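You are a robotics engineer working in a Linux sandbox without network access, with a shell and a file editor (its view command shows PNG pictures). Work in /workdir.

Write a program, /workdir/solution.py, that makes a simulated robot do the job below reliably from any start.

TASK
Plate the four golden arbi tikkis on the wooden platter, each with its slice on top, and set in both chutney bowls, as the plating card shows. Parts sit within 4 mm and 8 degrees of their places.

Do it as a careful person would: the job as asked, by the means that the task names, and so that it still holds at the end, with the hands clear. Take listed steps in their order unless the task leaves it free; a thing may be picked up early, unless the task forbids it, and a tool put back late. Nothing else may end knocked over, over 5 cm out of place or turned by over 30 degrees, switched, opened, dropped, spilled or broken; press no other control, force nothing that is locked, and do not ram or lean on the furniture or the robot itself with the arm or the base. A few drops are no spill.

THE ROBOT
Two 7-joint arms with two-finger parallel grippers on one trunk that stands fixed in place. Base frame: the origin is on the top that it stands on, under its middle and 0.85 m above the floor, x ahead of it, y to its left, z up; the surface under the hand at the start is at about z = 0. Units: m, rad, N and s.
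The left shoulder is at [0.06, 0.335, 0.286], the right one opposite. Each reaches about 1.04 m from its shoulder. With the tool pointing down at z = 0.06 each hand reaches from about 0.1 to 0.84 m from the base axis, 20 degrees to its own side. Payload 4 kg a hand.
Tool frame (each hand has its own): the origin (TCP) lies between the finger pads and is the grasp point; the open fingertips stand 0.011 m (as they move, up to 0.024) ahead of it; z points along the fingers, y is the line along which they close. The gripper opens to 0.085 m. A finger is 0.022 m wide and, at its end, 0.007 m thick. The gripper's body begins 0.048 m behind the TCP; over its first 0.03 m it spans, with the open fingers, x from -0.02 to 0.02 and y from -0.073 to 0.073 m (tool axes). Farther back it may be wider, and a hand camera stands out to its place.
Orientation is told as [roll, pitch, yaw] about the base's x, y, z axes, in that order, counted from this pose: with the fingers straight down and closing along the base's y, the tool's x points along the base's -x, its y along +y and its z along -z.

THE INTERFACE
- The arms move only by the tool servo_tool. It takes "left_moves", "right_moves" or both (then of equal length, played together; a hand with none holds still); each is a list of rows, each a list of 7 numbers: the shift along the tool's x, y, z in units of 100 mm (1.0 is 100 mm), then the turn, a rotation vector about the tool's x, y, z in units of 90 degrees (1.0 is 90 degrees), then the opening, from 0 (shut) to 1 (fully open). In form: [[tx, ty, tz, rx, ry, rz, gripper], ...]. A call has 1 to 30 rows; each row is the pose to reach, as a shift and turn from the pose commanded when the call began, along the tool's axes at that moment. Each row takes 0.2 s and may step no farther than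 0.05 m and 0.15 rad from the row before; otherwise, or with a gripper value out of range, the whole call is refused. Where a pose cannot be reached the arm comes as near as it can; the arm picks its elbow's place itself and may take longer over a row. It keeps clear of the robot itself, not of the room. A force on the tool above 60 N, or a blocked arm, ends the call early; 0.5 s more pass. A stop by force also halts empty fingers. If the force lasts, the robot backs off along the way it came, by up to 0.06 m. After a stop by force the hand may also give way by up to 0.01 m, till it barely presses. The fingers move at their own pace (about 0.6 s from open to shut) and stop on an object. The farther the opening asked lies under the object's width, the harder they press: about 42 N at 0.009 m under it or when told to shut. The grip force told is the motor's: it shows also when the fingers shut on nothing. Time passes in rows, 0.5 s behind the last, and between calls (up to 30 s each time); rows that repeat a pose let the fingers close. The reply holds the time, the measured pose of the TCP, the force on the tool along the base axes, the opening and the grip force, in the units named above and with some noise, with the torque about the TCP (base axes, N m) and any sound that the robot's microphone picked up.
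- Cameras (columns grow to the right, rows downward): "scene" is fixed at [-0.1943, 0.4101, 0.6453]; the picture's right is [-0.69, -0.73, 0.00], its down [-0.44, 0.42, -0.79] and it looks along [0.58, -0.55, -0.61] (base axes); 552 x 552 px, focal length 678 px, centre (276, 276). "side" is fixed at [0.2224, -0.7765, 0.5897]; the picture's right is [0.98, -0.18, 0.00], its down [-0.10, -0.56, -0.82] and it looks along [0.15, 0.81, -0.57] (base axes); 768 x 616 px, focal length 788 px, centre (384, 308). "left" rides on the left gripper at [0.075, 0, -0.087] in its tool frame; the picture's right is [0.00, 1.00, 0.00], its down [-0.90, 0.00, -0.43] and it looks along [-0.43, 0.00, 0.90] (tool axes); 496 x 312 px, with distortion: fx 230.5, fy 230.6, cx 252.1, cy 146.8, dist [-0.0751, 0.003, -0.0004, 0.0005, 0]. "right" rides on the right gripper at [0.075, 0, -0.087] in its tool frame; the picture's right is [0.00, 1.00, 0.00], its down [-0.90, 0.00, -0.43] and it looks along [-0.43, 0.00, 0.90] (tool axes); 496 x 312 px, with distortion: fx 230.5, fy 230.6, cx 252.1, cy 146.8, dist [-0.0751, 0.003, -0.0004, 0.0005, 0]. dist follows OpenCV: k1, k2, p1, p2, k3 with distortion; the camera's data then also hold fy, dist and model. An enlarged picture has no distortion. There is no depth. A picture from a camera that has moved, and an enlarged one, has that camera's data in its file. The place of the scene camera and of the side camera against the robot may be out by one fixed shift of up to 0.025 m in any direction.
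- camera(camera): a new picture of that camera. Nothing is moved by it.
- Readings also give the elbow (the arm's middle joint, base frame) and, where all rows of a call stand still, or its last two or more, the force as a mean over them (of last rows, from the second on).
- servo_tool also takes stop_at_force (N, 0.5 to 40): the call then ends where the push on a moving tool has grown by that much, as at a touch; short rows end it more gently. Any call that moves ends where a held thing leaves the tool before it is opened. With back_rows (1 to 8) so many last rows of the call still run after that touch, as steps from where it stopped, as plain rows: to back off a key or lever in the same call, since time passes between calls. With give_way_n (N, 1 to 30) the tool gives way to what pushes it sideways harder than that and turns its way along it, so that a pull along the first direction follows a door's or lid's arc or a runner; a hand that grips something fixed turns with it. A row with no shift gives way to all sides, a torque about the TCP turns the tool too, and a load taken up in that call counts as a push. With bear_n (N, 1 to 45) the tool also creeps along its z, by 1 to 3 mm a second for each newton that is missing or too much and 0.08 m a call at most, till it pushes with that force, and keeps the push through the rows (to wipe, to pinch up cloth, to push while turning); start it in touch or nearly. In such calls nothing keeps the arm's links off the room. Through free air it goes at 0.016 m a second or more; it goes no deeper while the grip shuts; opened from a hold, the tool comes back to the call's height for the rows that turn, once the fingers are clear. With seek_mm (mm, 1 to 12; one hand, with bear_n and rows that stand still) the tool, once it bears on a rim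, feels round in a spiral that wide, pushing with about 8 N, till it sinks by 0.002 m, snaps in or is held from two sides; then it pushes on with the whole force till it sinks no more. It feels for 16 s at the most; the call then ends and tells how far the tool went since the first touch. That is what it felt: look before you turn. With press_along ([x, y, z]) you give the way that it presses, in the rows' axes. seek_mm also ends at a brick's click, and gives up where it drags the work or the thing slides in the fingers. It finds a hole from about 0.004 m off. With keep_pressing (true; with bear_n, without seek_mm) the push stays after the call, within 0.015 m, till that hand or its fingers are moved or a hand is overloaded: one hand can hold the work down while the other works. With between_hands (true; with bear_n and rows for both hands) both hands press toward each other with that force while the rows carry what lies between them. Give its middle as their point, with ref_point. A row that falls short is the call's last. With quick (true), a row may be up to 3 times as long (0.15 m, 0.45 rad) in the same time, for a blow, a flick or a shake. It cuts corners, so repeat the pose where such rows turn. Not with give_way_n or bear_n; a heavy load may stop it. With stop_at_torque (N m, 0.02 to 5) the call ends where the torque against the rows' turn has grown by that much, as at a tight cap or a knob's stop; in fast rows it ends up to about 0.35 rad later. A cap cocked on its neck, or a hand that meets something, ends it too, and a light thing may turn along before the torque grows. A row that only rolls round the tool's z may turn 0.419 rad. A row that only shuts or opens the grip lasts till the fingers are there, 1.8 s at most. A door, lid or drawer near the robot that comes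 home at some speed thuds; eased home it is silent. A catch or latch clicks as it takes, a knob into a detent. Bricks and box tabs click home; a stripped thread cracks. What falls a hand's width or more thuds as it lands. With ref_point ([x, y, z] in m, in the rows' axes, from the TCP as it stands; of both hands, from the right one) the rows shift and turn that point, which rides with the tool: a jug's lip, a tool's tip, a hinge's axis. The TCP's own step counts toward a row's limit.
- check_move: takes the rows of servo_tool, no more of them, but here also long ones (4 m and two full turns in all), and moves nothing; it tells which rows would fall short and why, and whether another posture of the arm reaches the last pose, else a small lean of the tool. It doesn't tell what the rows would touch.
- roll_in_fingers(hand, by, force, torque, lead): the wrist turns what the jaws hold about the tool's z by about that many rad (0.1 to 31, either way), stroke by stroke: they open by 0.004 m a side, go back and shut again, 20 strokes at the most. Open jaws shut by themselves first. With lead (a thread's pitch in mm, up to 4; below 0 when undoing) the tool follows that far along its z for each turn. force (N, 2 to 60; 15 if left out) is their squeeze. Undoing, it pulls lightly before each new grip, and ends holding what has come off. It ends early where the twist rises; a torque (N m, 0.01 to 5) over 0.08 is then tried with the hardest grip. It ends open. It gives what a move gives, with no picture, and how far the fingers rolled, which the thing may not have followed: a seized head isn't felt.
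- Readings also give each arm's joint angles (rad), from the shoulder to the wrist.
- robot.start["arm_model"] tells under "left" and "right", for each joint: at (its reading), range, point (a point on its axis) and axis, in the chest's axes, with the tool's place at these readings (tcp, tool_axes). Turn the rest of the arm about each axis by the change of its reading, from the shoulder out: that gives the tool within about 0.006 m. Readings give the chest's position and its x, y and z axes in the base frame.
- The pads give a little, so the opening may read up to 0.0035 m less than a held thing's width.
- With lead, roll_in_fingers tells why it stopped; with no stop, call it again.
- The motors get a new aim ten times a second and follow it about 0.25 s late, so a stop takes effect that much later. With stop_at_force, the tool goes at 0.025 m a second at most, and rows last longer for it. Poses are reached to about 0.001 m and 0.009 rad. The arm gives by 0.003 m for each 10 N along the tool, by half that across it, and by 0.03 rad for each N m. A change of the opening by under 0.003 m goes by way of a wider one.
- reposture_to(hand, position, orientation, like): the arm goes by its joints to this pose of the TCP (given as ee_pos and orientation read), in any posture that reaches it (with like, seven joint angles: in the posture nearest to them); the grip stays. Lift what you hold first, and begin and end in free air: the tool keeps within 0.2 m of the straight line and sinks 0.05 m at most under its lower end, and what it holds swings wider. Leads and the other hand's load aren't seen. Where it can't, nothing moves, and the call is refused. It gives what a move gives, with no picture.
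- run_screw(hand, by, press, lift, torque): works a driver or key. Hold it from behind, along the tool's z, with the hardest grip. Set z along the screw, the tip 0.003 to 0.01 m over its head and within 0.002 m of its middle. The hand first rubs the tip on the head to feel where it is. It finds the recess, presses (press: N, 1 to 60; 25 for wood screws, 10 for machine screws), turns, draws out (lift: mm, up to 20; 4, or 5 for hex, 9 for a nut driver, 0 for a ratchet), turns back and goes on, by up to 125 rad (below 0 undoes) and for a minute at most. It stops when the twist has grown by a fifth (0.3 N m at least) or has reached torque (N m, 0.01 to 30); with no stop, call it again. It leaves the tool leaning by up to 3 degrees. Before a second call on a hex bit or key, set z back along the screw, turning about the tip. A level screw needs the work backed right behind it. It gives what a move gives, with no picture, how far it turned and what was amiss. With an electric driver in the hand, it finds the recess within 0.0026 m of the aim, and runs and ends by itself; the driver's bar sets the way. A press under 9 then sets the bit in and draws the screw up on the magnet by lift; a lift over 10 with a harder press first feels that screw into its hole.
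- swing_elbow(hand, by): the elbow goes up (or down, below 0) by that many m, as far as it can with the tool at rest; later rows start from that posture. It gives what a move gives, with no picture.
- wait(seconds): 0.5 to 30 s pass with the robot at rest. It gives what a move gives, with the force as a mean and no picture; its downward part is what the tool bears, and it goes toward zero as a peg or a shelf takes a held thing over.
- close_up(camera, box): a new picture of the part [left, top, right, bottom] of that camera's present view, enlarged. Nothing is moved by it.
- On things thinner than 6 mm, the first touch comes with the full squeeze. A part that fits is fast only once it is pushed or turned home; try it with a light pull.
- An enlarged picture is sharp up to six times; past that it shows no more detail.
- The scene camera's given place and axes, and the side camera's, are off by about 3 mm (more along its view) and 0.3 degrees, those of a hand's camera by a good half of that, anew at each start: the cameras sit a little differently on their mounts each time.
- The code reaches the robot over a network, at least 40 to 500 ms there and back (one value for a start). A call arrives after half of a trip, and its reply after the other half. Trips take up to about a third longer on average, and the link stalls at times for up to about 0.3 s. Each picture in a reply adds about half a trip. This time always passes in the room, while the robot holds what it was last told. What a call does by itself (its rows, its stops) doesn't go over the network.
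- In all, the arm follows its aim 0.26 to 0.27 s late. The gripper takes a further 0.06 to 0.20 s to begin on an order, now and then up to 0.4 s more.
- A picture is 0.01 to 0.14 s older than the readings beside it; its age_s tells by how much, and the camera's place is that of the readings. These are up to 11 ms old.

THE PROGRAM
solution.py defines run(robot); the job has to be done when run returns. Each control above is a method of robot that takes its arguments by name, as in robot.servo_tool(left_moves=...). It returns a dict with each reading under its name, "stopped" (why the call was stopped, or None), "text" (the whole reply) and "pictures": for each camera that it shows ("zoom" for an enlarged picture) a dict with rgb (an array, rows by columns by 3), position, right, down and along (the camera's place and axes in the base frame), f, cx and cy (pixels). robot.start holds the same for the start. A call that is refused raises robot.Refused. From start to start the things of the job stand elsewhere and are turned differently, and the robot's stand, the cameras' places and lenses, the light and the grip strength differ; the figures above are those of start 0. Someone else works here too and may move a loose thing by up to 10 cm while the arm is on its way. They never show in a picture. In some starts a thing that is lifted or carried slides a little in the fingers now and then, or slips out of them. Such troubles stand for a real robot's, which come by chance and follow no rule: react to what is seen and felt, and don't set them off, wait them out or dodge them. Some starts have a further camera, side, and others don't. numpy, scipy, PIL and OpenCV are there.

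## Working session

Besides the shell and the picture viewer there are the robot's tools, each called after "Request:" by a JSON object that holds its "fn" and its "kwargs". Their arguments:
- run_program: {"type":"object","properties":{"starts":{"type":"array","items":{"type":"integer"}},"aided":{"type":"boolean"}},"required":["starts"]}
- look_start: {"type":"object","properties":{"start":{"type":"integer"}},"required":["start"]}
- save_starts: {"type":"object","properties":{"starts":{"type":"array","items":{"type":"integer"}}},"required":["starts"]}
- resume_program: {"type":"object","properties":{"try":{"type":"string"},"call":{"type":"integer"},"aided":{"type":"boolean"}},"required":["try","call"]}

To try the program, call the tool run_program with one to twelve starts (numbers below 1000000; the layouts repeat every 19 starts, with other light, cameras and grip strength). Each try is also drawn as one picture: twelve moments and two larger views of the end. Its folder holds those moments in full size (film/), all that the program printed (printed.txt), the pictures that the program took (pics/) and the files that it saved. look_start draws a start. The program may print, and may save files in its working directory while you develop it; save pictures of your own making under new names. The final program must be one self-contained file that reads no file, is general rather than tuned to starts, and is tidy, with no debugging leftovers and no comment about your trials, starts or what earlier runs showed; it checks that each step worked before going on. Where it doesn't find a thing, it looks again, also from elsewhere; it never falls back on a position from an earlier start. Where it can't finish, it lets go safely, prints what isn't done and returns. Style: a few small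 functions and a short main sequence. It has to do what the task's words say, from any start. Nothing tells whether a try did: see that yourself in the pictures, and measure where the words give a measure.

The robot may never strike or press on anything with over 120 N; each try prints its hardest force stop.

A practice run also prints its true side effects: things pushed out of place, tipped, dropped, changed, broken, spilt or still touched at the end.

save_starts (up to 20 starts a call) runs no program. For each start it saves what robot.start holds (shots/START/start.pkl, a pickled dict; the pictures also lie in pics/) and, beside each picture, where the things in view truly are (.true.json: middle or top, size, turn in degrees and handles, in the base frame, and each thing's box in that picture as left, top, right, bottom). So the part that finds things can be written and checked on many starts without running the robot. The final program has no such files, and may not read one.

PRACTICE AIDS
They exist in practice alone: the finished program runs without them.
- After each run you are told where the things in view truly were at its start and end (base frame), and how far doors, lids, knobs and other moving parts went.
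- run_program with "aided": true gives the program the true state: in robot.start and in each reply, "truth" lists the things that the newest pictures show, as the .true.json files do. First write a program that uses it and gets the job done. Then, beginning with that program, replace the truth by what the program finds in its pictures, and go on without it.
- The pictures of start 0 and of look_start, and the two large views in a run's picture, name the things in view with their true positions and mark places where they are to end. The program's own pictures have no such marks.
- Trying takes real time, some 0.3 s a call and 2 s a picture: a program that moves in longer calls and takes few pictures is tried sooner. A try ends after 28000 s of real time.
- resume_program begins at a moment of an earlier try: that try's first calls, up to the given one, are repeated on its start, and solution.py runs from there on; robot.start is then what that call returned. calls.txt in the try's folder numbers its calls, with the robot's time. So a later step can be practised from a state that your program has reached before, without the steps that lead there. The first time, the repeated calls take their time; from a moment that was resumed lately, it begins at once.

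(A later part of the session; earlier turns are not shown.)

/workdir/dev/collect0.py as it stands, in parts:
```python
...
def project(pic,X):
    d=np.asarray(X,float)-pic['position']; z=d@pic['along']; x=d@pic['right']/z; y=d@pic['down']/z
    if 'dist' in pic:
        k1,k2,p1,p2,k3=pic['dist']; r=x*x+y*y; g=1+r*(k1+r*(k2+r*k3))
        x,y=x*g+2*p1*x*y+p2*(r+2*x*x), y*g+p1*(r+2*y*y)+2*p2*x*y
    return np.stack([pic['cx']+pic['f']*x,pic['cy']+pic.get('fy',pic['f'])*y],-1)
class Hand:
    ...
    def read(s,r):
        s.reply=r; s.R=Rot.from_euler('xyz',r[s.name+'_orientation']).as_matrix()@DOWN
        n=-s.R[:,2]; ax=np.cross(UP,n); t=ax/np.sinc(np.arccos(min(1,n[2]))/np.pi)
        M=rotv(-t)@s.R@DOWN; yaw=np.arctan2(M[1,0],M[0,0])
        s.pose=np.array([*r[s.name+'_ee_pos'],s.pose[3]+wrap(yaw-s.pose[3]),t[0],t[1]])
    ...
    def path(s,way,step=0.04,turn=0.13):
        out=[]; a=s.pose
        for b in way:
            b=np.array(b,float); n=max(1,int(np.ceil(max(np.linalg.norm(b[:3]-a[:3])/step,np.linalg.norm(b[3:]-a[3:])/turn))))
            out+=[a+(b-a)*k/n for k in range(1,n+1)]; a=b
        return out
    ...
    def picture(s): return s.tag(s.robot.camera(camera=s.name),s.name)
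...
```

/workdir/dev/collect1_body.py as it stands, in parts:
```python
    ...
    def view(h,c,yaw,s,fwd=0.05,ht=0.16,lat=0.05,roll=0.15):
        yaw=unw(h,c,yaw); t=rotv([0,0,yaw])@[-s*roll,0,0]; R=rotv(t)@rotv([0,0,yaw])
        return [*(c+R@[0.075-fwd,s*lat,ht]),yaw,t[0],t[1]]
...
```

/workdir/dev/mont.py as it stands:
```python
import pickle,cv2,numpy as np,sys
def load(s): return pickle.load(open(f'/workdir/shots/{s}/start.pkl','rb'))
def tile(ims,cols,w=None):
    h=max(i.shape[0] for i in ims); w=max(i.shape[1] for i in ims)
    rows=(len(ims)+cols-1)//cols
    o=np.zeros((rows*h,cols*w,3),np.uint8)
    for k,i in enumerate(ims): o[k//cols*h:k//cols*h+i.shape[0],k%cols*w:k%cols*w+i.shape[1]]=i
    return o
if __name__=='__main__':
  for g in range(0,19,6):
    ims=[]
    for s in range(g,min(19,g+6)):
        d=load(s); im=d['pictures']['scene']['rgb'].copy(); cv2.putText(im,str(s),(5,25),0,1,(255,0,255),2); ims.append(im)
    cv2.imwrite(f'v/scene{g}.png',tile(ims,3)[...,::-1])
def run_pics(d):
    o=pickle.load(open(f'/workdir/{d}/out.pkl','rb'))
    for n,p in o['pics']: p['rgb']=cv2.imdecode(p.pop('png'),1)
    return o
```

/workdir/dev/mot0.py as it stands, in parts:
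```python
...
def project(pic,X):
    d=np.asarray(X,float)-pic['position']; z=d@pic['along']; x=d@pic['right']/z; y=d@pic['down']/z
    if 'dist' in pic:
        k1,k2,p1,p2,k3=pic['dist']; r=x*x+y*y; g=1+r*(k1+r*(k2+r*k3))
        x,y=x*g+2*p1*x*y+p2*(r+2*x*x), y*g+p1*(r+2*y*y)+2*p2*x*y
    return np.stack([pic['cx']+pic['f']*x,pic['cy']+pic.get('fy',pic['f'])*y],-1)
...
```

View /workdir/v/a.png

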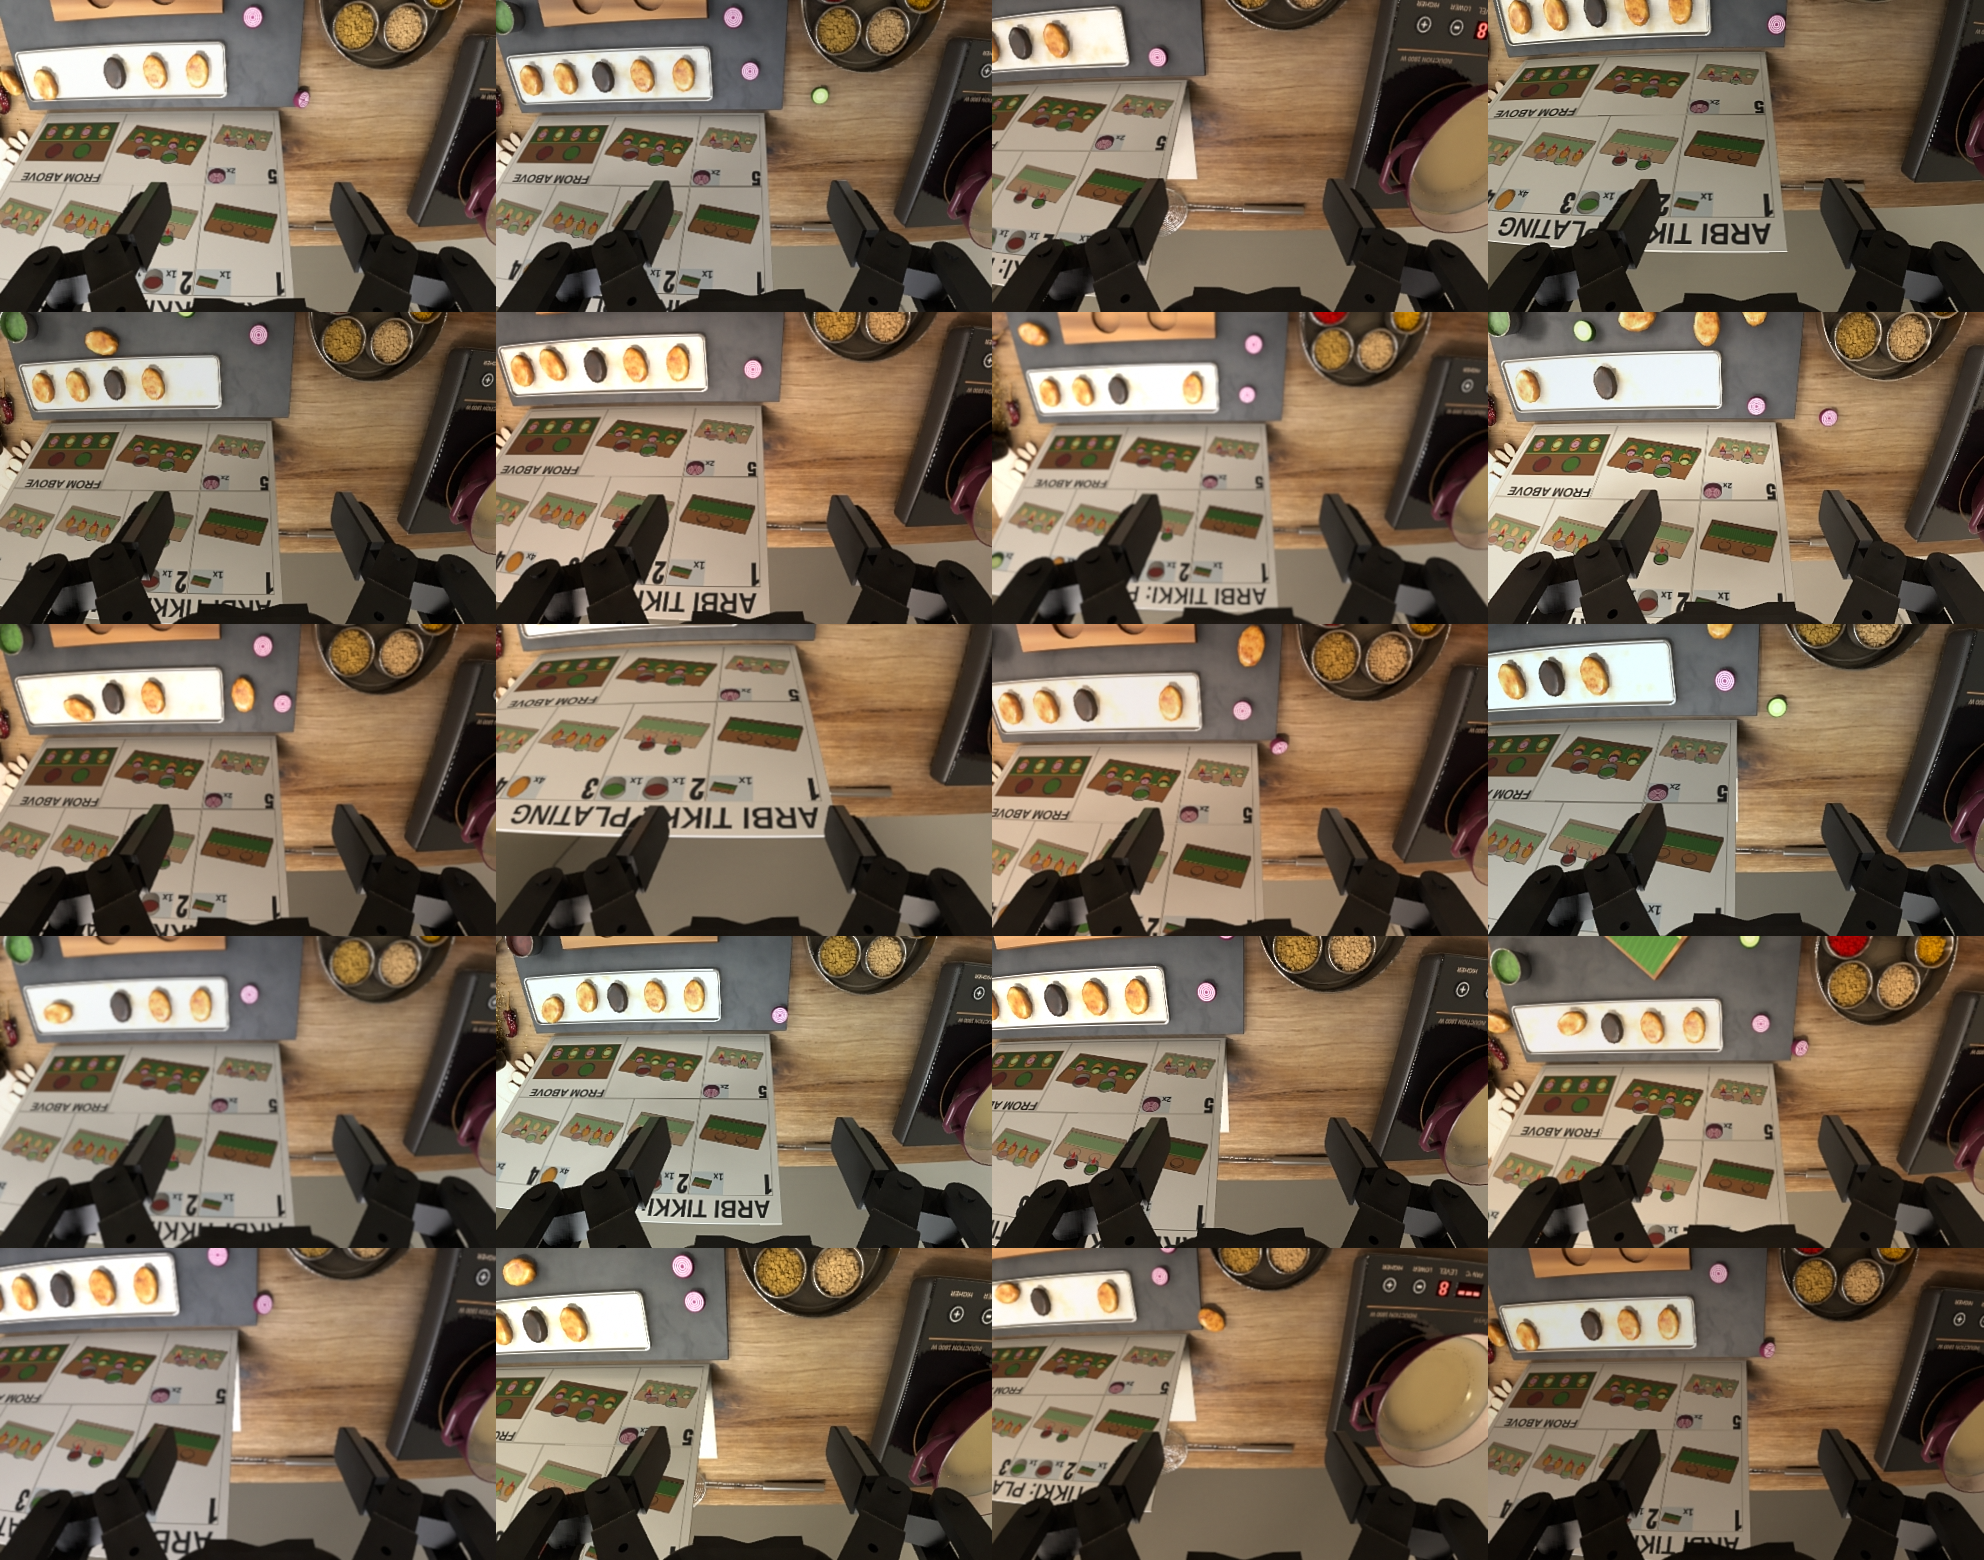

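```bash
cd /workdir; python3 -c "
import sys,json; sys.path.insert(0,'dev')
from mont import *
ims=[]
for s in (15,10,14,18):
    o=run_pics(f'runs/009_start{s}')
    L=[p for n,p in o['pics'] if n=='look']
    for k in range(0,len(L),3):
        t=L[k]['part']
        if t['tilt']>3 or t['centre'][2]<0.0145 or (s==15 and k%2==0):
            for p in L[k:k+3]:
                im=p['rgb'][:,70:426].copy(); cv2.putText(im,f\"{s} {t['name'][:5]} {t['tilt']}\",(5,20),0,0.6,(255,255,0),2); ims.append(cv2.resize(im,None,fx=0.75,fy=0.75,interpolation=cv2.INTER_AREA))
print(len(ims))
cv2.imwrite('v/a.png',tile(ims[:42],6)[...,::-1])
"
```

```text
30
```

View /workdir/v/a.png

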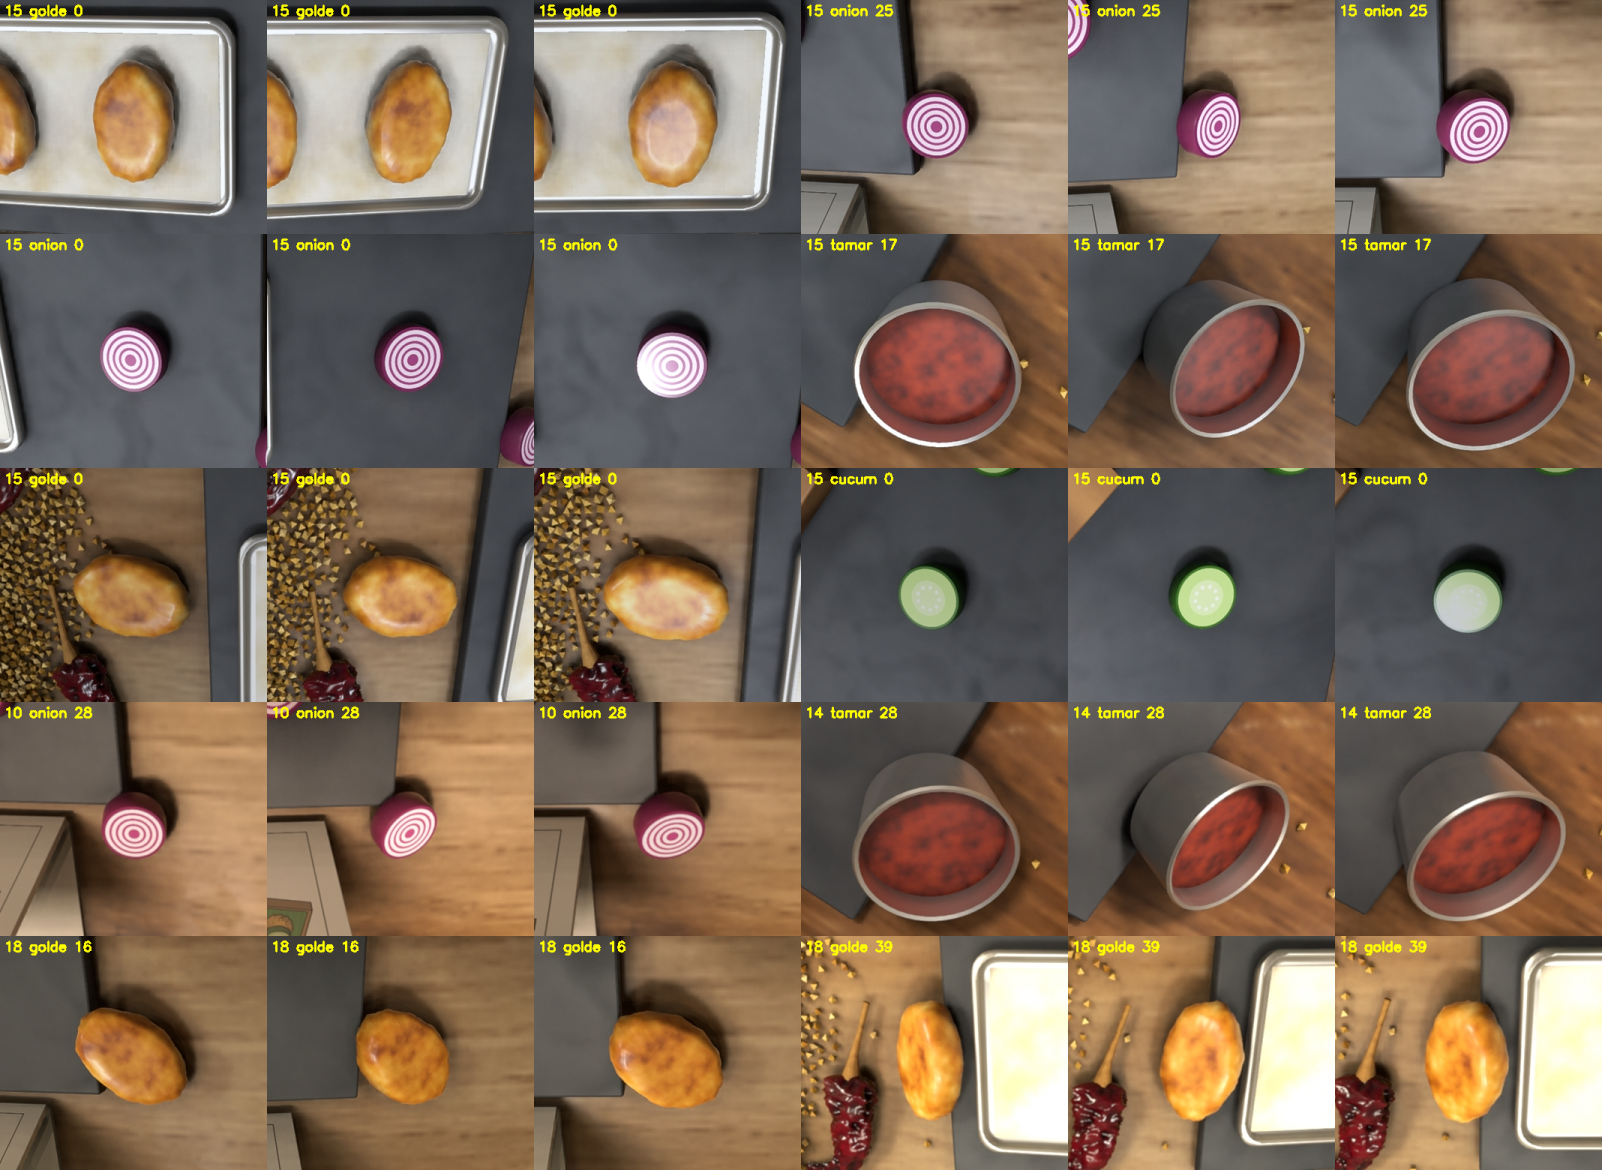

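```bash
cd /workdir; cat > dev/data.py <<'EOF'
import sys,json,glob,os,pickle
sys.path.insert(0,'/workdir/dev')
from mont import *
KIND={'golden tikki':'tikki','cucumber slice':'cucumber','onion slice':'onion','mint chutney bowl':'mint','tamarind chutney bowl':'tamarind'}
_t={}
def truth(s):
    s%=19
    if s not in _t:
        T={}
        for f in [g for k in (s,s+19,s+38) for g in glob.glob(f'/workdir/shots/{k}/pics/*.true.json')]:
            j=json.load(open(f))
            for t in j['things']: T[(t['name'],tuple(np.round(t['centre'],2)))]=t
        _t[s]=list(T.values())
    return _t[s]
def wide_pics():
    out=[]
    for s in range(59):
        d=load(s)
        for h in('left','right'): out.append((s,h,d['pictures'][h]))
    for r in sorted(glob.glob('/workdir/runs/00[69]_start*')):
        s=int(r.split('start')[1])
        out+=[(s,'survey',p) for n,p in run_pics(r[9:])['pics'] if n=='survey']
    return out
def slate_of(s): return [t for t in truth(s) if t['name']=='slate board'][0]['centre']
EOF
cat > dev/stat.py <<'EOF'
from data import *
from mot0 import project
np.set_printoptions(precision=2,suppress=True,linewidth=200)
def samp(p,X):
    uv=project(p,X).astype(np.float32).reshape(-1,1,2)
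    im=cv2.remap(p['rgb'],uv[...,0],uv[...,1],cv2.INTER_LINEAR)[:,0].astype(float)
    ok=(uv[:,0,0]>0)&(uv[:,0,0]<495)&(uv[:,0,1]>0)&(uv[:,0,1]<178)
    return np.log(im+8),ok
from collections import defaultdict
S=defaultdict(list)
g=np.mgrid[-1:1:21j,-1:1:21j].reshape(2,-1).T; disc=g[np.hypot(*g.T)<1]
G=np.mgrid[-1:1:60j,-1:1:60j].reshape(2,-1).T
for s,h,p in wide_pics():
    c=slate_of(s); v,ok=samp(p,np.c_[c[:2]+G*[.145,.235],np.full(len(G),.01)])
    v=v[ok]
    if len(v)<200: continue
    m=(np.abs(v[:,0]-v[:,2])<0.35)&(v[:,1]<np.log(170))&(v[:,1]>np.log(40)); ref=np.median(v[m],0)
    S['slate abs'].append([ref[1],ref[0]-ref[1],ref[2]-ref[1]])
    for t in truth(s):
        r={'golden tikki':.014,'cucumber slice':.011,'onion slice':.011}.get(t['name'],.014)
        c=np.array(t['centre'],float); n=t['name']
        if n in('plating card','slate board'): continue
        c[2]+=t['size'][2]/2*(0.4 if 'bowl' in n else 1)
        if n=='wooden platter':
            a=np.radians(t['yaw']); d=np.array([-np.sin(a),np.cos(a),0]); pts=[('leaf',c-0.035*d),('plwood',c+0.035*d)]
        elif n=='draining tray': pts=[('tray',c+[0,.15,-.004])]
        else: pts=[(n,c)]
        for n,c in pts:
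            v,ok=samp(p,np.c_[c[:2]+disc*r,np.full(len(disc),c[2])])
            if ok.all(): v=v.mean(0)-ref; S[n].append([v[1],v[0]-v[1],v[2]-v[1]])
    c=slate_of(s)
    for d in([0.1,.3],[0.16,-.26],[-.18,0],[-.1,-.28],[.15,.28]):
        v,ok=samp(p,np.c_[np.add(c[:2],d)+disc*.014,np.zeros(len(disc))])
        if ok.all(): v=v.mean(0)-ref; S['table'].append([v[1],v[0]-v[1],v[2]-v[1]])
for n,v in S.items():
    v=np.array(v); print(f'{n[:22]:22s}',len(v),'med',np.median(v,0),'lo',np.percentile(v,2,0),'hi',np.percentile(v,98,0))
EOF
mv dev/stat.py dev/colstat.py; cd dev; python3 colstat.py
```

```text
Traceback (most recent call last):
  File "/workdir/dev/colstat.py", line 14, in <module>
    c=slate_of(s); v,ok=samp(p,np.c_[c[:2]+G*[.145,.235],np.full(len(G),.01)])
  File "/workdir/dev/data.py", line 24, in slate_of
    def slate_of(s): return [t for t in truth(s) if t['name']=='slate board'][0]['centre']
                            ~~~~~~~~~~~~~~~~~~~~~~~~~~~~~~~~~~~~~~~~~~~~~~~~~^^^
IndexError: list index out of range
```

```bash
cd /workdir/dev; python3 -c "
from data import *
for s in range(19):
    T=truth(s); print(s,[(t['name'][:5],t['centre'][:2]) for t in T if t['name'] in('slate board','draining tray','plating card')], sum(t['name'] in KIND for t in T))
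"
```

```text
0 [('plati', [0.583, -0.065])] 10
1 [('plati', [0.583, -0.065]), ('drain', [0.42, -0.115]), ('slate', [0.33, -0.065])] 10
2 [('plati', [0.533, 0.085]), ('drain', [0.37, 0.035]), ('slate', [0.28, 0.085])] 10
3 [('plati', [0.583, -0.115])] 10
4 [('plati', [0.583, -0.065])] 10
5 [('plati', [0.533, -0.015]), ('drain', [0.37, -0.065])] 10
6 [('plati', [0.583, -0.015])] 10
7 [('plati', [0.583, -0.065]), ('drain', [0.42, -0.115])] 10
8 [('plati', [0.583, -0.065])] 10
9 [('plati', [0.533, -0.065])] 10
10 [('plati', [0.583, -0.065])] 10
11 [('plati', [0.583, 0.035]), ('drain', [0.42, -0.015])] 10
12 [('plati', [0.583, -0.065])] 10
13 [('plati', [0.533, 0.035]), ('drain', [0.37, -0.015]), ('slate', [0.28, 0.035])] 10
14 [('plati', [0.583, 0.035]), ('drain', [0.42, -0.015])] 10
15 [('plati', [0.583, 0.035]), ('slate', [0.33, 0.035]), ('drain', [0.42, -0.015])] 10
16 [('plati', [0.583, -0.015]), ('drain', [0.42, -0.065])] 10
17 [('plati', [0.583, 0.035]), ('drain', [0.42, -0.015])] 10
18 [('drain', [0.42, 0.035]), ('plati', [0.583, 0.085]), ('slate', [0.33, 0.085])] 10
```

```bash
cd /workdir/dev; python3 - <<'EOF'
s=open('data.py').read()
s=s.replace("def slate_of(s): return [t for t in truth(s) if t['name']=='slate board'][0]['centre']","def slate_of(s):\n    c=[t for t in truth(s) if t['name']=='plating card'][0]['centre']; return [c[0]-0.253,c[1],0.005]")
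open('data.py','w').write(s)
EOF
python3 colstat.py
```

```text
Traceback (most recent call last):
  File "/workdir/dev/colstat.py", line 23, in <module>
    c[2]+=t['size'][2]/2*(0.4 if 'bowl' in n else 1)
          ~^^^^^^^^
KeyError: 'size'
```

```bash
cd /workdir/dev; sed -i "s/if n in('plating card','slate board'): continue/if n in('plating card','slate board') or 'size' not in t: continue/" colstat.py; python3 colstat.py; python3 -c "
from data import *
for t in truth(15): print(t)
" | cut -c1-170 | head -30
```

```text
slate abs              150 med [ 4.6   0.03 -0.03] lo [ 4.34 -0.04 -0.11] hi [4.87 0.11 0.04]
golden tikki           447 med [ 0.62  0.25 -0.52] lo [ 0.44 -0.01 -0.88] hi [ 0.79  0.39 -0.16]
onion slice            173 med [0.58 0.22 0.14] lo [0.16 0.02 0.  ] hi [0.74 0.38 0.18]
smallest raw taro slic 81 med [ 0.61  0.1  -0.16] lo [ 0.34  0.01 -0.22] hi [ 0.73  0.17 -0.09]
raw taro slice         42 med [ 0.78  0.1  -0.16] lo [-0.31 -0.03 -0.37] hi [ 0.99  0.32 -0.06]
coriander powder cup   43 med [ 0.17  0.27 -0.78] lo [ 0.1   0.24 -0.81] hi [ 0.3   0.29 -0.74]
burnt tikki            131 med [-0.03  0.09 -0.06] lo [-0.19  0.05 -0.09] hi [ 0.2   0.13 -0.03]
table                  321 med [ 0.43  0.18 -0.27] lo [-0.13  0.08 -0.62] hi [ 0.62  0.38 -0.08]
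curled dried red chill 64 med [-0.2   0.43 -0.18] lo [-0.44  0.29 -0.33] hi [-0.03  0.56 -0.09]
small black clay pot   49 med [-0.89 -0.   -0.13] lo [-1.14 -0.05 -0.17] hi [-0.63  0.04 -0.1 ]
cucumber slice         62 med [ 0.88 -0.08 -0.28] lo [ 0.65 -0.12 -0.37] hi [ 1.06 -0.02 -0.11]
tray                   76 med [ 0.71  0.1  -0.21] lo [ 0.39 -0.07 -0.74] hi [1.1  0.35 0.05]
narrow raw taro slice  42 med [ 0.56  0.11 -0.16] lo [ 0.33  0.01 -0.22] hi [ 0.66  0.17 -0.1 ]
plwood                 34 med [ 0.43  0.3  -0.39] lo [ 0.32  0.21 -0.46] hi [ 0.6   0.34 -0.21]
mint chutney bowl      42 med [ 0.49 -0.34 -0.62] lo [ 0.37 -0.39 -0.73] hi [ 0.6  -0.26 -0.49]
long dried red chilli  17 med [-0.27  0.44 -0.17] lo [-0.6   0.35 -0.24] hi [-0.06  0.54 -0.1 ]
red chilli powder cup  7 med [-2.2   2.63 -0.08] lo [-2.25  2.56 -0.13] hi [-1.96  2.7  -0.01]
round raw taro slice   4 med [ 0.96  0.09 -0.14] lo [ 0.86 -0.01 -0.14] hi [ 0.97  0.13 -0.06]
dry mango powder cup   8 med [ 0.37  0.23 -0.41] lo [ 0.31  0.19 -0.44] hi [ 0.46  0.26 -0.33]
round steel masala box 4 med [-0.67  0.15 -0.25] lo [-0.76  0.14 -0.31] hi [-0.63  0.19 -0.17]
leaf                   16 med [ 0.53 -0.46 -0.7 ] lo [ 0.45 -0.55 -0.88] hi [ 0.65 -0.38 -0.51]
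tamarind chutney bowl  13 med [-0.11  0.58 -0.07] lo [-0.51  0.13 -0.19] hi [0.29 0.78 0.05]
enamelled steel kadai  1 med [ 0.23  0.15 -0.36] lo [ 0.23  0.15 -0.36] hi [ 0.23  0.15 -0.36]
{'name': 'wooden platter', 'centre': [0.214, 0.023, 0.019], 'size': [0.25, 0.14, 0.018], 'yaw': 46.0, 'tilt': 0, 'foot_top_z': [0.01, 0.028], 'box': [66, -40, 165, 19]}
{'name': 'golden tikki', 'centre': [0.42, 0.117, 0.022], 'size': [0.051, 0.035, 0.016], 'yaw': -6.0, 'tilt': 0, 'foot_top_z': [0.014, 0.03], 'box': [149, 40, 172, 72]}
{'name': 'golden tikki', 'centre': [0.42, 0.051, 0.022], 'size': [0.051, 0.035, 0.016], 'yaw': 7.0, 'tilt': 0, 'foot_top_z': [0.014, 0.03], 'box': [113, 41, 136, 73]}
{'name': 'golden tikki', 'centre': [0.41, -0.081, 0.022], 'size': [0.051, 0.035, 0.016], 'yaw': -64.0, 'tilt': 0, 'foot_top_z': [0.014, 0.03], 'box': [43, 43, 70, 67]}
{'name': 'golden tikki', 'centre': [0.405, -0.239, 0.008], 'size': [0.051, 0.035, 0.016], 'yaw': 80.0, 'tilt': 0, 'foot_top_z': [0.0, 0.016], 'box': [-20, 47, 8, 69]}
{'name': 'cucumber slice', 'centre': [0.234, 0.232, 0.016], 'size': [0.028, 0.028, 0.011], 'yaw': -54.0, 'tilt': 0, 'foot_top_z': [0.01, 0.021]}
{'name': 'onion slice', 'centre': [0.456, 0.287, 0.011], 'size': [0.028, 0.028, 0.011], 'yaw': -104.0, 'tilt': 25, 'foot_top_z': [-0.001, 0.023], 'box': [249, 68, 265, 84
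{'name': 'cucumber slice', 'centre': [0.296, 0.201, 0.016], 'size': [0.028, 0.028, 0.011], 'yaw': -35.0, 'tilt': 0, 'foot_top_z': [0.01, 0.021], 'box': [194, -37, 214, -1
{'name': 'onion slice', 'centre': [0.415, 0.22, 0.016], 'size': [0.028, 0.028, 0.011], 'yaw': -90.0, 'tilt': 0, 'foot_top_z': [0.01, 0.021], 'box': [211, 43, 227, 61]}
{'name': 'mint chutney bowl', 'centre': [0.32, -0.155, 0.025], 'size': [0.052, 0.051, 0.03], 'yaw': -90.0, 'tilt': 0, 'foot_top_z': [0.01, 0.04], 'box': [-15, -16, 26, 24
{'name': 'tamarind chutney bowl', 'centre': [0.232, -0.224, 0.02], 'size': [0.052, 0.051, 0.03], 'yaw': 62.0, 'tilt': 17, 'foot_top_z': [-0.004, 0.044]}
{'name': 'plating card', 'centre': [0.583, 0.035, 0.133], 'size': [0.42, 0.193, 0.265], 'yaw': -90.0, 'tilt': 0, 'foot_top_z': [0.0, 0.265], 'box': [-23, 127, 302, 335]}
{'name': 'coriander powder cup', 'centre': [0.357, 0.346, 0.018], 'size': [0.065, 0.063, 0.028], 'yaw': -90.0, 'tilt': 0, 'foot_top_z': [0.004, 0.032], 'box': [335, 23, 3
{'name': 'red chilli powder cup', 'centre': [0.29, 0.333, 0.018], 'size': [0.065, 0.063, 0.028], 'yaw': -90.0, 'tilt': 0, 'foot_top_z': [0.004, 0.032], 'box': [315, -25, 
{'name': 'small black clay pot', 'centre': [0.51, -0.323, 0.042], 'size': [0.094, 0.094, 0.057], 'yaw': -122.0, 'tilt': 106, 'foot_top_z': [-0.021, 0.105], 'box': [-23, 9
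{'name': 'curled dried red chilli', 'centre': [0.451, -0.276, 0.007], 'size': [0.049, 0.089, 0.015], 'yaw': -60.0, 'tilt': 4, 'foot_top_z': [-0.004, 0.017], 'box': [-23, 
{'name': 'burnt tikki', 'centre': [0.42, -0.015, 0.022], 'size': [0.05, 0.033, 0.015], 'yaw': -2.0, 'tilt': 0, 'foot_top_z': [0.014, 0.029], 'box': [113, 76, 136, 108]}
{'name': 'slate board', 'centre': [0.33, 0.035, 0.005], 'size': [0.48, 0.3, 0.01], 'yaw': -90.0, 'tilt': 0, 'foot_top_z': [0.0, 0.01], 'box': [-20, -41, 320, 128]}
{'name': 'draining tray', 'centre': [0.42, -0.015, 0.014], 'size': [0.35, 0.085, 0.008], 'yaw': -90.0, 'tilt': 0, 'foot_top_z': [0.01, 0.018], 'box': [21, 62, 235, 119]}
{'name': 'smallest raw taro slice', 'centre': [0.536, -0.249, 0.004], 'size': [0.022, 0.033, 0.007], 'yaw': -90.0, 'tilt': 0, 'foot_top_z': [0.0, 0.007], 'box': [8, 111, 
{'name': 'raw taro slice', 'centre': [0.576, -0.242, 0.007], 'size': [0.026, 0.036, 0.006], 'yaw': -91.0, 'tilt': 20, 'foot_top_z': [-0.003, 0.016]}
{'name': 'narrow raw taro slice', 'centre': [0.547, -0.27, 0.004], 'size': [0.031, 0.027, 0.007], 'yaw': -90.0, 'tilt': 0, 'foot_top_z': [0.0, 0.007], 'box': [0, 117, 13,
```

```bash
cd /workdir/dev; cat > p1_see.py <<'EOF'
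"""Plates the arbi tikkis, their slices and the two chutney bowls as the plating card shows."""
from dataclasses import dataclass

import cv2
import numpy as np
from numpy.linalg import inv, norm
from scipy.spatial.transform import Rotation


@dataclass(frozen=True)
class Kind:
    """A sort of thing: half sizes, outline, the log-RGB mix in which it stands out, and its colour."""
    name: str
    half: tuple
    outline: str
    contrast: tuple
    colour: tuple = ()
    colour_spread: tuple = ()


TIKKI = Kind("tikki", (0.0255, 0.0175, 0.008), "patty", (1.5, 0, -1), (5.2, 0.3, -0.62), (0.3, 0.15, 0.3))
CUCUMBER = Kind("cucumber slice", (0.014, 0.014, 0.0055), "face", (0, 0.5, 0.5), (5.45, -0.05, -0.3), (0.25, 0.08, 0.14))
ONION = Kind("onion slice", (0.014, 0.014, 0.0055), "face", (0, 0.5, 0.5), (5.15, 0.25, 0.11), (0.35, 0.15, 0.08))
MINT = Kind("mint bowl", (0.026, 0.026, 0.015), "rim", (0, 0, 1), (5.1, -0.31, -0.62), (0.3, 0.12, 0.22))
TAMARIND = Kind("tamarind bowl", (0.026, 0.026, 0.015), "rim", (0, 0, 1), (4.5, 0.6, -0.1), (0.45, 0.25, 0.11))
LEAF = Kind("leaf", (0.120, 0.033, 0.0), "rectangle", (-1.5, 1.5, 0), (5.1, -0.43, -0.72), (0.35, 0.15, 0.25))
SLATE = Kind("slate", (0.15, 0.24, 0.005), "rectangle", (-2, 0, 1.5), (4.55, 0.03, -0.03), (0.3, 0.08, 0.08))
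TRAY = Kind("tray", (0.0425, 0.175, 0.004), "rectangle", (0, 1, 0), (5.45, 0.03, -0.05), (0.15, 0.1, 0.12))
PARTS = (MINT, TAMARIND, TIKKI, CUCUMBER, ONION)

FINGER_ROW = 176  # the fingers cover a hand's picture from this row down
CELL = 0.002
GRID = np.stack(np.meshgrid(np.arange(0.06, 0.62, CELL), np.arange(-0.52, 0.52, CELL), indexing="ij"), -1)


# ---------------------------------------------------------------- geometry

def pose(position=(0, 0, 0), turn=(0, 0, 0)):
    """The 4x4 pose (or a stack of them) with this position and rotation vector."""
    position, turn = np.broadcast_arrays(np.asarray(position, float), np.asarray(turn, float))
    result = np.zeros(position.shape[:-1] + (4, 4))
    result[..., :3, :3] = Rotation.from_rotvec(turn.reshape(-1, 3).copy()).as_matrix().reshape(turn.shape + (3,))
    result[..., :3, 3], result[..., 3, 3] = position, 1
    return result


def apply(frame, points):
    return np.asarray(points) @ frame[..., :3, :3].swapaxes(-1, -2) + frame[..., None, :3, 3]


def unit(vectors):
    return vectors / (norm(vectors, axis=-1, keepdims=True) + 1e-12)


def circle(count):
    angles = np.linspace(0, 2 * np.pi, count, endpoint=False)
    return np.stack([np.cos(angles), np.sin(angles), 0 * angles], -1)


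# ---------------------------------------------------------------- measuring in pictures

class View:
    """A picture with its camera's pose and lens."""

    def __init__(self, picture, mount_error=np.eye(4)):
        stated = pose(picture["position"])
        stated[:3, :3] = np.stack([picture["right"], picture["down"], picture["along"]], 1)
        self.pose = stated @ mount_error
        self.focal = np.array([picture["f"], picture.get("fy", picture["f"])])
        self.centre = np.array([picture["cx"], picture["cy"]])
        self.radial = picture.get("dist", (0, 0))[:2]
        self.log = np.log(picture["rgb"].astype(np.float32) + 8)

    def pixels(self, local):
        flat = np.clip(local[..., :2] / np.maximum(local[..., 2:], 1e-3), -1.6, 1.6)
        square = (flat ** 2).sum(-1, keepdims=True)
        return (self.centre + self.focal * flat * (1 + square * (self.radial[0] + square * self.radial[1]))).astype(np.float32)

    def sample(self, image, local):
        """The image's values at rows of points in the camera's frame; NaN outside of it."""
        return cv2.remap(image, self.pixels(local), None, cv2.INTER_LINEAR, borderValue=(np.nan,) * 3)

    def colours(self, points, rows=None):
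        """Log green, log red over green and log blue over green at rows of points in the base frame."""
        red, green, blue = np.moveaxis(self.sample(self.log[:rows], apply(inv(self.pose), points)), -1, 0)
        return np.stack([green, red - green, blue - green], -1)


def likeness(kind, colours):
    return np.nan_to_num(np.exp(-0.5 * (((colours - kind.colour) / kind.colour_spread) ** 2).mean(-1)))


def outline(kind, eye, gap):
    """Pairs of points on the bright and the dark side of a thing's outline, as seen from `eye` in its own frame."""
    normals, top = circle(48), np.array([0, 0, kind.half[2]])
    if kind.outline == "rim":
        rim = np.tile(top + 0.0248 * normals, (2, 1))
        return rim, rim + (gap + 0.0012) * np.r_[normals, -normals]
    if kind.outline == "face":
        points = top + 0.0126 * normals
    elif kind.outline == "patty":
        across = unit(np.cross(eye, [1, 0, 0]))
        normals = normals[:, :1] * across + normals[:, 1:2] * unit(np.cross(eye, across))
        edge = np.array([0.008, 0.006, 0.008])
        points = sum(half * unit(half * normals) for half in (edge, kind.half - edge))
    else:
        normals = np.repeat(circle(4), 24, 0)
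        along = np.cross([0, 0, 1], normals) * np.tile(np.linspace(-0.92, 0.92, 24), 4)[:, None]
        points = top + (normals + along) * kind.half
    return points - gap * normals, points + gap * normals


def edge_support(kind, view, frames, gap):
    """How well the picture shows the thing's outline at each of its poses in the camera's frame, up to 1."""
    eye = inv(frames[0])[:3, 3]
    image = cv2.GaussianBlur(view.log @ np.float32(kind.contrast), None, 0.7 * gap * view.focal[0] / norm(eye))
    bright, dark = (view.sample(image, apply(frames, side)) for side in outline(kind, eye, gap))
    step = np.nan_to_num(bright - dark)
    return (step / (np.abs(step) + 0.25)).mean(-1)


def maximise(score, spread, coarse, fine, rounds):
    """Cross-entropy search for the offsets that score best, from a coarse to a fine edge scale."""
    random, mean, scatter = np.random.default_rng(0), np.zeros(len(spread)), np.eye(len(spread))
    for gap in np.geomspace(coarse, fine, rounds):
        tries = np.vstack([mean, random.multivariate_normal(mean, scatter, 300)])
        best = tries[np.argsort(score(tries * spread, gap) - 0.002 * (tries ** 2).sum(1))[-30:]]
        scatter = 0.3 * scatter + 0.7 * (best - mean).T @ (best - mean) / len(best)
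        mean = best.mean(0)
    return mean * spread


def fit(kind, views, guess, spread, coarse=0.003):
    """The pose near `guess` (spread: shifts and turns in its own axes) whose outline fits best, and its support."""
    def score(offsets, gap):
        frames = guess @ pose(offsets[:, :3], offsets[:, 3:])
        return np.mean([edge_support(kind, view, inv(view.pose) @ frames, gap) for view in views], 0)

    offset = maximise(score, np.array(spread), coarse, 0.0006, 20)
    return guess @ pose(offset[:3], offset[3:]), score(offset[None], 0.001)[0]


def fit_mount(views, leaf):
    """How a hand's camera sits on its mount, from views of the leaf taken from opposite sides."""
    def score(offsets, gap):
        frames, mounts = leaf @ pose(offsets[:, :3], offsets[:, 3:6]), pose(offsets[:, 6:9], offsets[:, 9:])
        return np.mean([edge_support(LEAF, view, inv(view.pose @ mounts) @ frames, gap) for view in views], 0)

    offset = maximise(score, np.repeat([0.005, 0.003, 0.003, 0.03, 0.004, 0.007], [2, 1, 2, 1, 3, 3]), 0.003, 0.0005, 50)
    return pose(offset[6:9], offset[9:]), leaf @ pose(offset[:3], offset[3:6])
EOF
cat > ev_fit.py <<'EOF'
from data import *
from p1_see import *
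import time
np.set_printoptions(precision=2,suppress=True,linewidth=200)
K={'golden tikki':TIKKI,'cucumber slice':CUCUMBER,'onion slice':ONION,'mint chutney bowl':MINT,'tamarind chutney bowl':TAMARIND}
def tpose(t): return pose(t['centre'],[0,0,np.radians(t['yaw'])])
def six(T): return np.r_[T[:3,3]*1000,np.degrees(Rotation.from_matrix(T[:3,:3]).as_rotvec())]
RUNS=sorted(glob.glob('/workdir/runs/00[69]_start*'))
if __name__=='__main__':
  M={}
  for r in RUNS:
    s=int(r.split('start')[1]); o=run_pics(r[9:])
    pl=[t for t in truth(s) if t['name']=='wooden platter'][0]; L=tpose(pl)@pose([0,-0.033,0.009])
    for h in('left','right'):
        V=[View(p) for n,p in o['pics'] if n=='platter' and p['hand']==h]
        t=time.time(); m,l=fit_mount(V,L@pose([.003,-.002,0],[0,0,.01])); t=time.time()-t
        V=[View(p,m) for n,p in o['pics'] if n=='platter' and p['hand']==h]
        print(s,h,len(V),'mount',six(m),'leaf err',six(inv(L)@l),np.array([edge_support(LEAF,v,(inv(v.pose)@l)[None],.001)[0] for v in V]),round(t,1))
        M[s,h]=m
  pickle.dump(M,open('mounts.pkl','wb'))
EOF
python3 ev_fit.py
```

```text
0 left 3 mount [-0.77 -0.5   0.76  0.17 -0.03 -0.  ] leaf err [ 1.22  0.39 -0.26  0.01 -0.   -0.12] [0.7  0.7  0.71] 1.0
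0 right 3 mount [-0.65  1.39  1.9   0.08 -0.03 -0.15] leaf err [ 0.14  0.19 -0.33 -0.    0.    0.17] [0.7  0.7  0.71] 1.0
2 left 3 mount [ 0.35  0.07  0.13 -0.04 -0.05 -0.05] leaf err [ 0.59  0.52  0.09  0.   -0.01  0.05] [0.7  0.71 0.72] 1.0
2 right 3 mount [ 0.92 -0.06  0.79 -0.13  0.07 -0.03] leaf err [-0.09 -0.2   1.26 -0.01 -0.    0.04] [0.69 0.7  0.71] 0.9
10 left 4 mount [ 0.06  1.71 -2.94 -0.03 -0.05 -0.04] leaf err [ 0.5  -0.19  0.06  0.02 -0.02 -0.01] [0.7  0.72 0.72 0.71] 1.3
10 right 4 mount [-0.01 -1.28  1.92  0.07 -0.01  0.  ] leaf err [ 0.01  0.57  1.25 -0.   -0.02 -0.03] [0.71 0.73 0.74 0.72] 1.2
14 left 4 mount [ 0.95 -0.46  0.39 -0.04 -0.06  0.11] leaf err [ 0.79  0.43  0.1   0.01 -0.01 -0.08] [0.7  0.71 0.72 0.71] 1.2
14 right 4 mount [-0.12  0.3   1.28  0.02 -0.05  0.08] leaf err [-0.11 -0.03  0.77 -0.01 -0.02 -0.1 ] [0.69 0.71 0.72 0.71] 1.3
15 left 4 mount [-1.46  1.21  3.74 -0.04 -0.08  0.05] leaf err [ 0.48 -0.55  0.07  0.   -0.01  0.49] [0.69 0.68 0.73 0.74] 1.3
15 right 4 mount [ 0.65  0.49 -1.52 -0.03 -0.02  0.01] leaf err [ 0.45  0.54 -0.22  0.01 -0.01  0.51] [0.68 0.67 0.73 0.74] 1.3
18 left 4 mount [-1.24  1.67  0.23 -0.04  0.13 -0.02] leaf err [-0.02 -0.23 -0.34  0.01 -0.01 -0.02] [0.71 0.74 0.73 0.73] 1.3
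18 right 4 mount [ 0.89  1.1  -0.84  0.03  0.05 -0.17] leaf err [ 0.4   0.06  0.77  0.   -0.01 -0.  ] [0.7  0.73 0.72 0.7 ] 1.3
7 left 4 mount [-0.09  1.7  -3.7  -0.06  0.15  0.01] leaf err [-0.01  0.88 -0.42 -0.01 -0.03 -0.47] [0.71 0.73 0.73 0.69] 1.4
7 right 4 mount [-0.87 -0.66 -1.42  0.02 -0.07 -0.11] leaf err [-0.08 -0.51 -0.32  0.   -0.01 -0.4 ] [0.71 0.74 0.73 0.7 ] 1.5
9 left 4 mount [-0.31  0.1  -1.38  0.04 -0.05 -0.09] leaf err [-0.42 -0.36  0.14 -0.01 -0.02 -0.04] [0.71 0.73 0.72 0.7 ] 1.4
9 right 4 mount [-0.1  -0.34  0.81 -0.02  0.14 -0.04] leaf err [ 0.62  0.31  1.07 -0.01 -0.01  0.17] [0.73 0.74 0.44 0.44] 1.5
```

```bash
cd /workdir/dev; cat > ev_mount.py <<'EOF'
from ev_fit import *
import p1_see
from scipy.optimize import minimize
for r in RUNS[2:6]:
    s=int(r.split('start')[1]); o=run_pics(r[9:])
    pl=[t for t in truth(s) if t['name']=='wooden platter'][0]; L=tpose(pl)@pose([0,-0.033,0.009])
    for h in('left','right'):
        V=[View(p) for n,p in o['pics'] if n=='platter' and p['hand']==h]
        def score(offsets,gap):
            frames, mounts = L @ pose(offsets[:, :3], offsets[:, 3:6]), pose(offsets[:, 6:9], offsets[:, 9:12])
            return np.mean([edge_support(LEAF, view, inv(view.pose @ mounts) @ frames, gap) for view in V], 0)
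        sp=np.repeat([0.005, 0.003, 0.003, 0.03, 0.004, 0.007], [2, 1, 2, 1, 3, 3])
        for rounds in(50,150):
            x=maximise(score,sp,0.003,0.0005,rounds); print(s,h,rounds,x[:3]*1e3,np.degrees(x[3:6]),x[6:9]*1e3,np.degrees(x[9:]),round(float(score(x[None],0.0005)[0]),4))
        # size
        m=pose(x[6:9],x[9:]); l=L@pose(x[:3],x[3:6])
        out=[]
        for v in V:
            f=inv(v.pose@m)@l; im=cv2.GaussianBlur(v.log@np.float32(LEAF.contrast),None,0.7)
            gs=np.arange(-30,31)*1e-4; e=[]
            for k in range(4):
                pr=np.array([np.nanmean(v.sample(im,apply(f[None],outline(LEAF,None,g)[1][k*24:k*24+24]))) for g in gs]); d=-np.gradient(pr); d=np.maximum(d-0.5*d.max(),0); e.append((d*gs).sum()/d.sum()*1e3)
            out.append(e)
        print('   edges',np.array(out).ravel())
EOF
python3 ev_mount.py
```

```text
10 left 50 [ 0.51 -0.18 -0.21] [-0.01 -0.02 -0.04] [ 0.02  1.5  -2.62] [-0.04 -0.05 -0.03] 0.6158
10 left 150 [ 0.54 -0.2  -0.4 ] [ 0.01 -0.01 -0.05] [ 0.12  1.69 -2.24] [ 0.02 -0.06 -0.03] 0.6142
   edges [-0.24  0.14 -0.02  0.11 -0.25  0.21 -0.17  0.   -0.47 -0.04 -0.17  0.07  0.1   0.11 -0.33  0.  ]
10 right 50 [-0.02  0.57  1.3 ] [ 0.01 -0.01 -0.05] [-0.04 -1.29  1.87] [ 0.06 -0.02  0.01] 0.6439
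10 right 150 [-0.03  0.56  1.24] [-0.01  0.   -0.07] [-0.01 -1.49  1.81] [ 0.02 -0.02 -0.  ] 0.6429
   edges [ 0.13  0.04  0.03  0.25  0.02  0.27 -0.15 -0.06 -0.13 -0.13 -0.07  0.3   0.17  0.25 -0.03 -0.06]
14 left 50 [0.77 0.45 0.14] [-0.01 -0.01 -0.11] [ 1.08 -0.47  0.31] [-0.04 -0.08  0.12] 0.6195
14 left 150 [0.8  0.42 0.11] [ 0.   -0.02 -0.06] [ 0.75 -0.63  0.43] [-0.07 -0.01  0.09] 0.6181
   edges [-0.13  0.27 -0.05 -0.05 -0.01  0.01  0.03  0.22 -0.18  0.04 -0.4   0.04 -0.11  0.12 -0.07 -0.04]
14 right 50 [-0.07  0.    0.89] [-0.   -0.01 -0.1 ] [-0.16  0.41  1.18] [ 0.04 -0.05  0.08] 0.6191
14 right 150 [ 0.   -0.01  0.87] [ 0.04  0.01 -0.08] [-0.47  0.09  1.27] [-0.02  0.01  0.02] 0.6167
   edges [-0.14  0.23 -0.13  0.02 -0.1  -0.07 -0.36  0.21 -0.32  0.06 -0.16  0.05  0.04  0.18  0.09  0.05]
15 left 50 [ 0.47 -0.52  0.07] [ 0.   -0.01  0.45] [-1.48  1.31  3.74] [-0.02 -0.08  0.07] 0.6261
15 left 150 [ 0.42 -0.59  0.02] [ 0.01 -0.    0.53] [-1.29  1.08  3.91] [-0.06 -0.11  0.04] 0.6242
   edges [ 0.11  0.09 -0.2   0.12 -0.02  0.15 -0.09  0.04 -0.15  0.25 -0.01 -0.01 -0.06  0.19 -0.37  0.03]
15 right 50 [ 0.43  0.53 -0.02] [-0.01 -0.01  0.48] [ 0.71  0.54 -1.74] [-0.04 -0.03  0.02] 0.6157
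15 right 150 [0.47 0.55 0.06] [0.   0.01 0.47] [ 0.89  0.75 -1.67] [-0.   -0.05 -0.01] 0.6148
   edges [-0.24  0.01 -0.27  0.06 -0.21 -0.03 -0.21  0.02 -0.04  0.25  0.06  0.07 -0.08  0.18 -0.08  0.12]
18 left 50 [-0.71  0.32 -0.23] [ 0.01 -0.02 -0.06] [-0.35  1.98  0.34] [-0.1   0.08 -0.  ] 0.6451
18 left 150 [-1.1   0.43 -0.29] [ 0.01  0.   -0.06] [0.04 2.11 0.62] [-0.09  0.07 -0.01] 0.6435
   edges [-0.02  0.15 -0.15  0.03 -0.19  0.23 -0.07 -0.02  0.    0.08 -0.32  0.15 -0.06  0.16 -0.51  0.03]
18 right 50 [0.38 0.03 0.87] [-0.03 -0.02 -0.02] [ 0.79  0.95 -0.87] [-0.01  0.07 -0.15] 0.6159
18 right 150 [ 0.47 -0.04  0.6 ] [ 0.03 -0.02 -0.02] [ 0.8   0.69 -0.5 ] [-0.02  0.07 -0.15] 0.6119
   edges [-0.23  0.06 -0.28  0.14 -0.48  0.25  0.08 -0.12 -0.28  0.23 -0.23 -0.09 -0.25  0.21 -0.05 -0.09]
```

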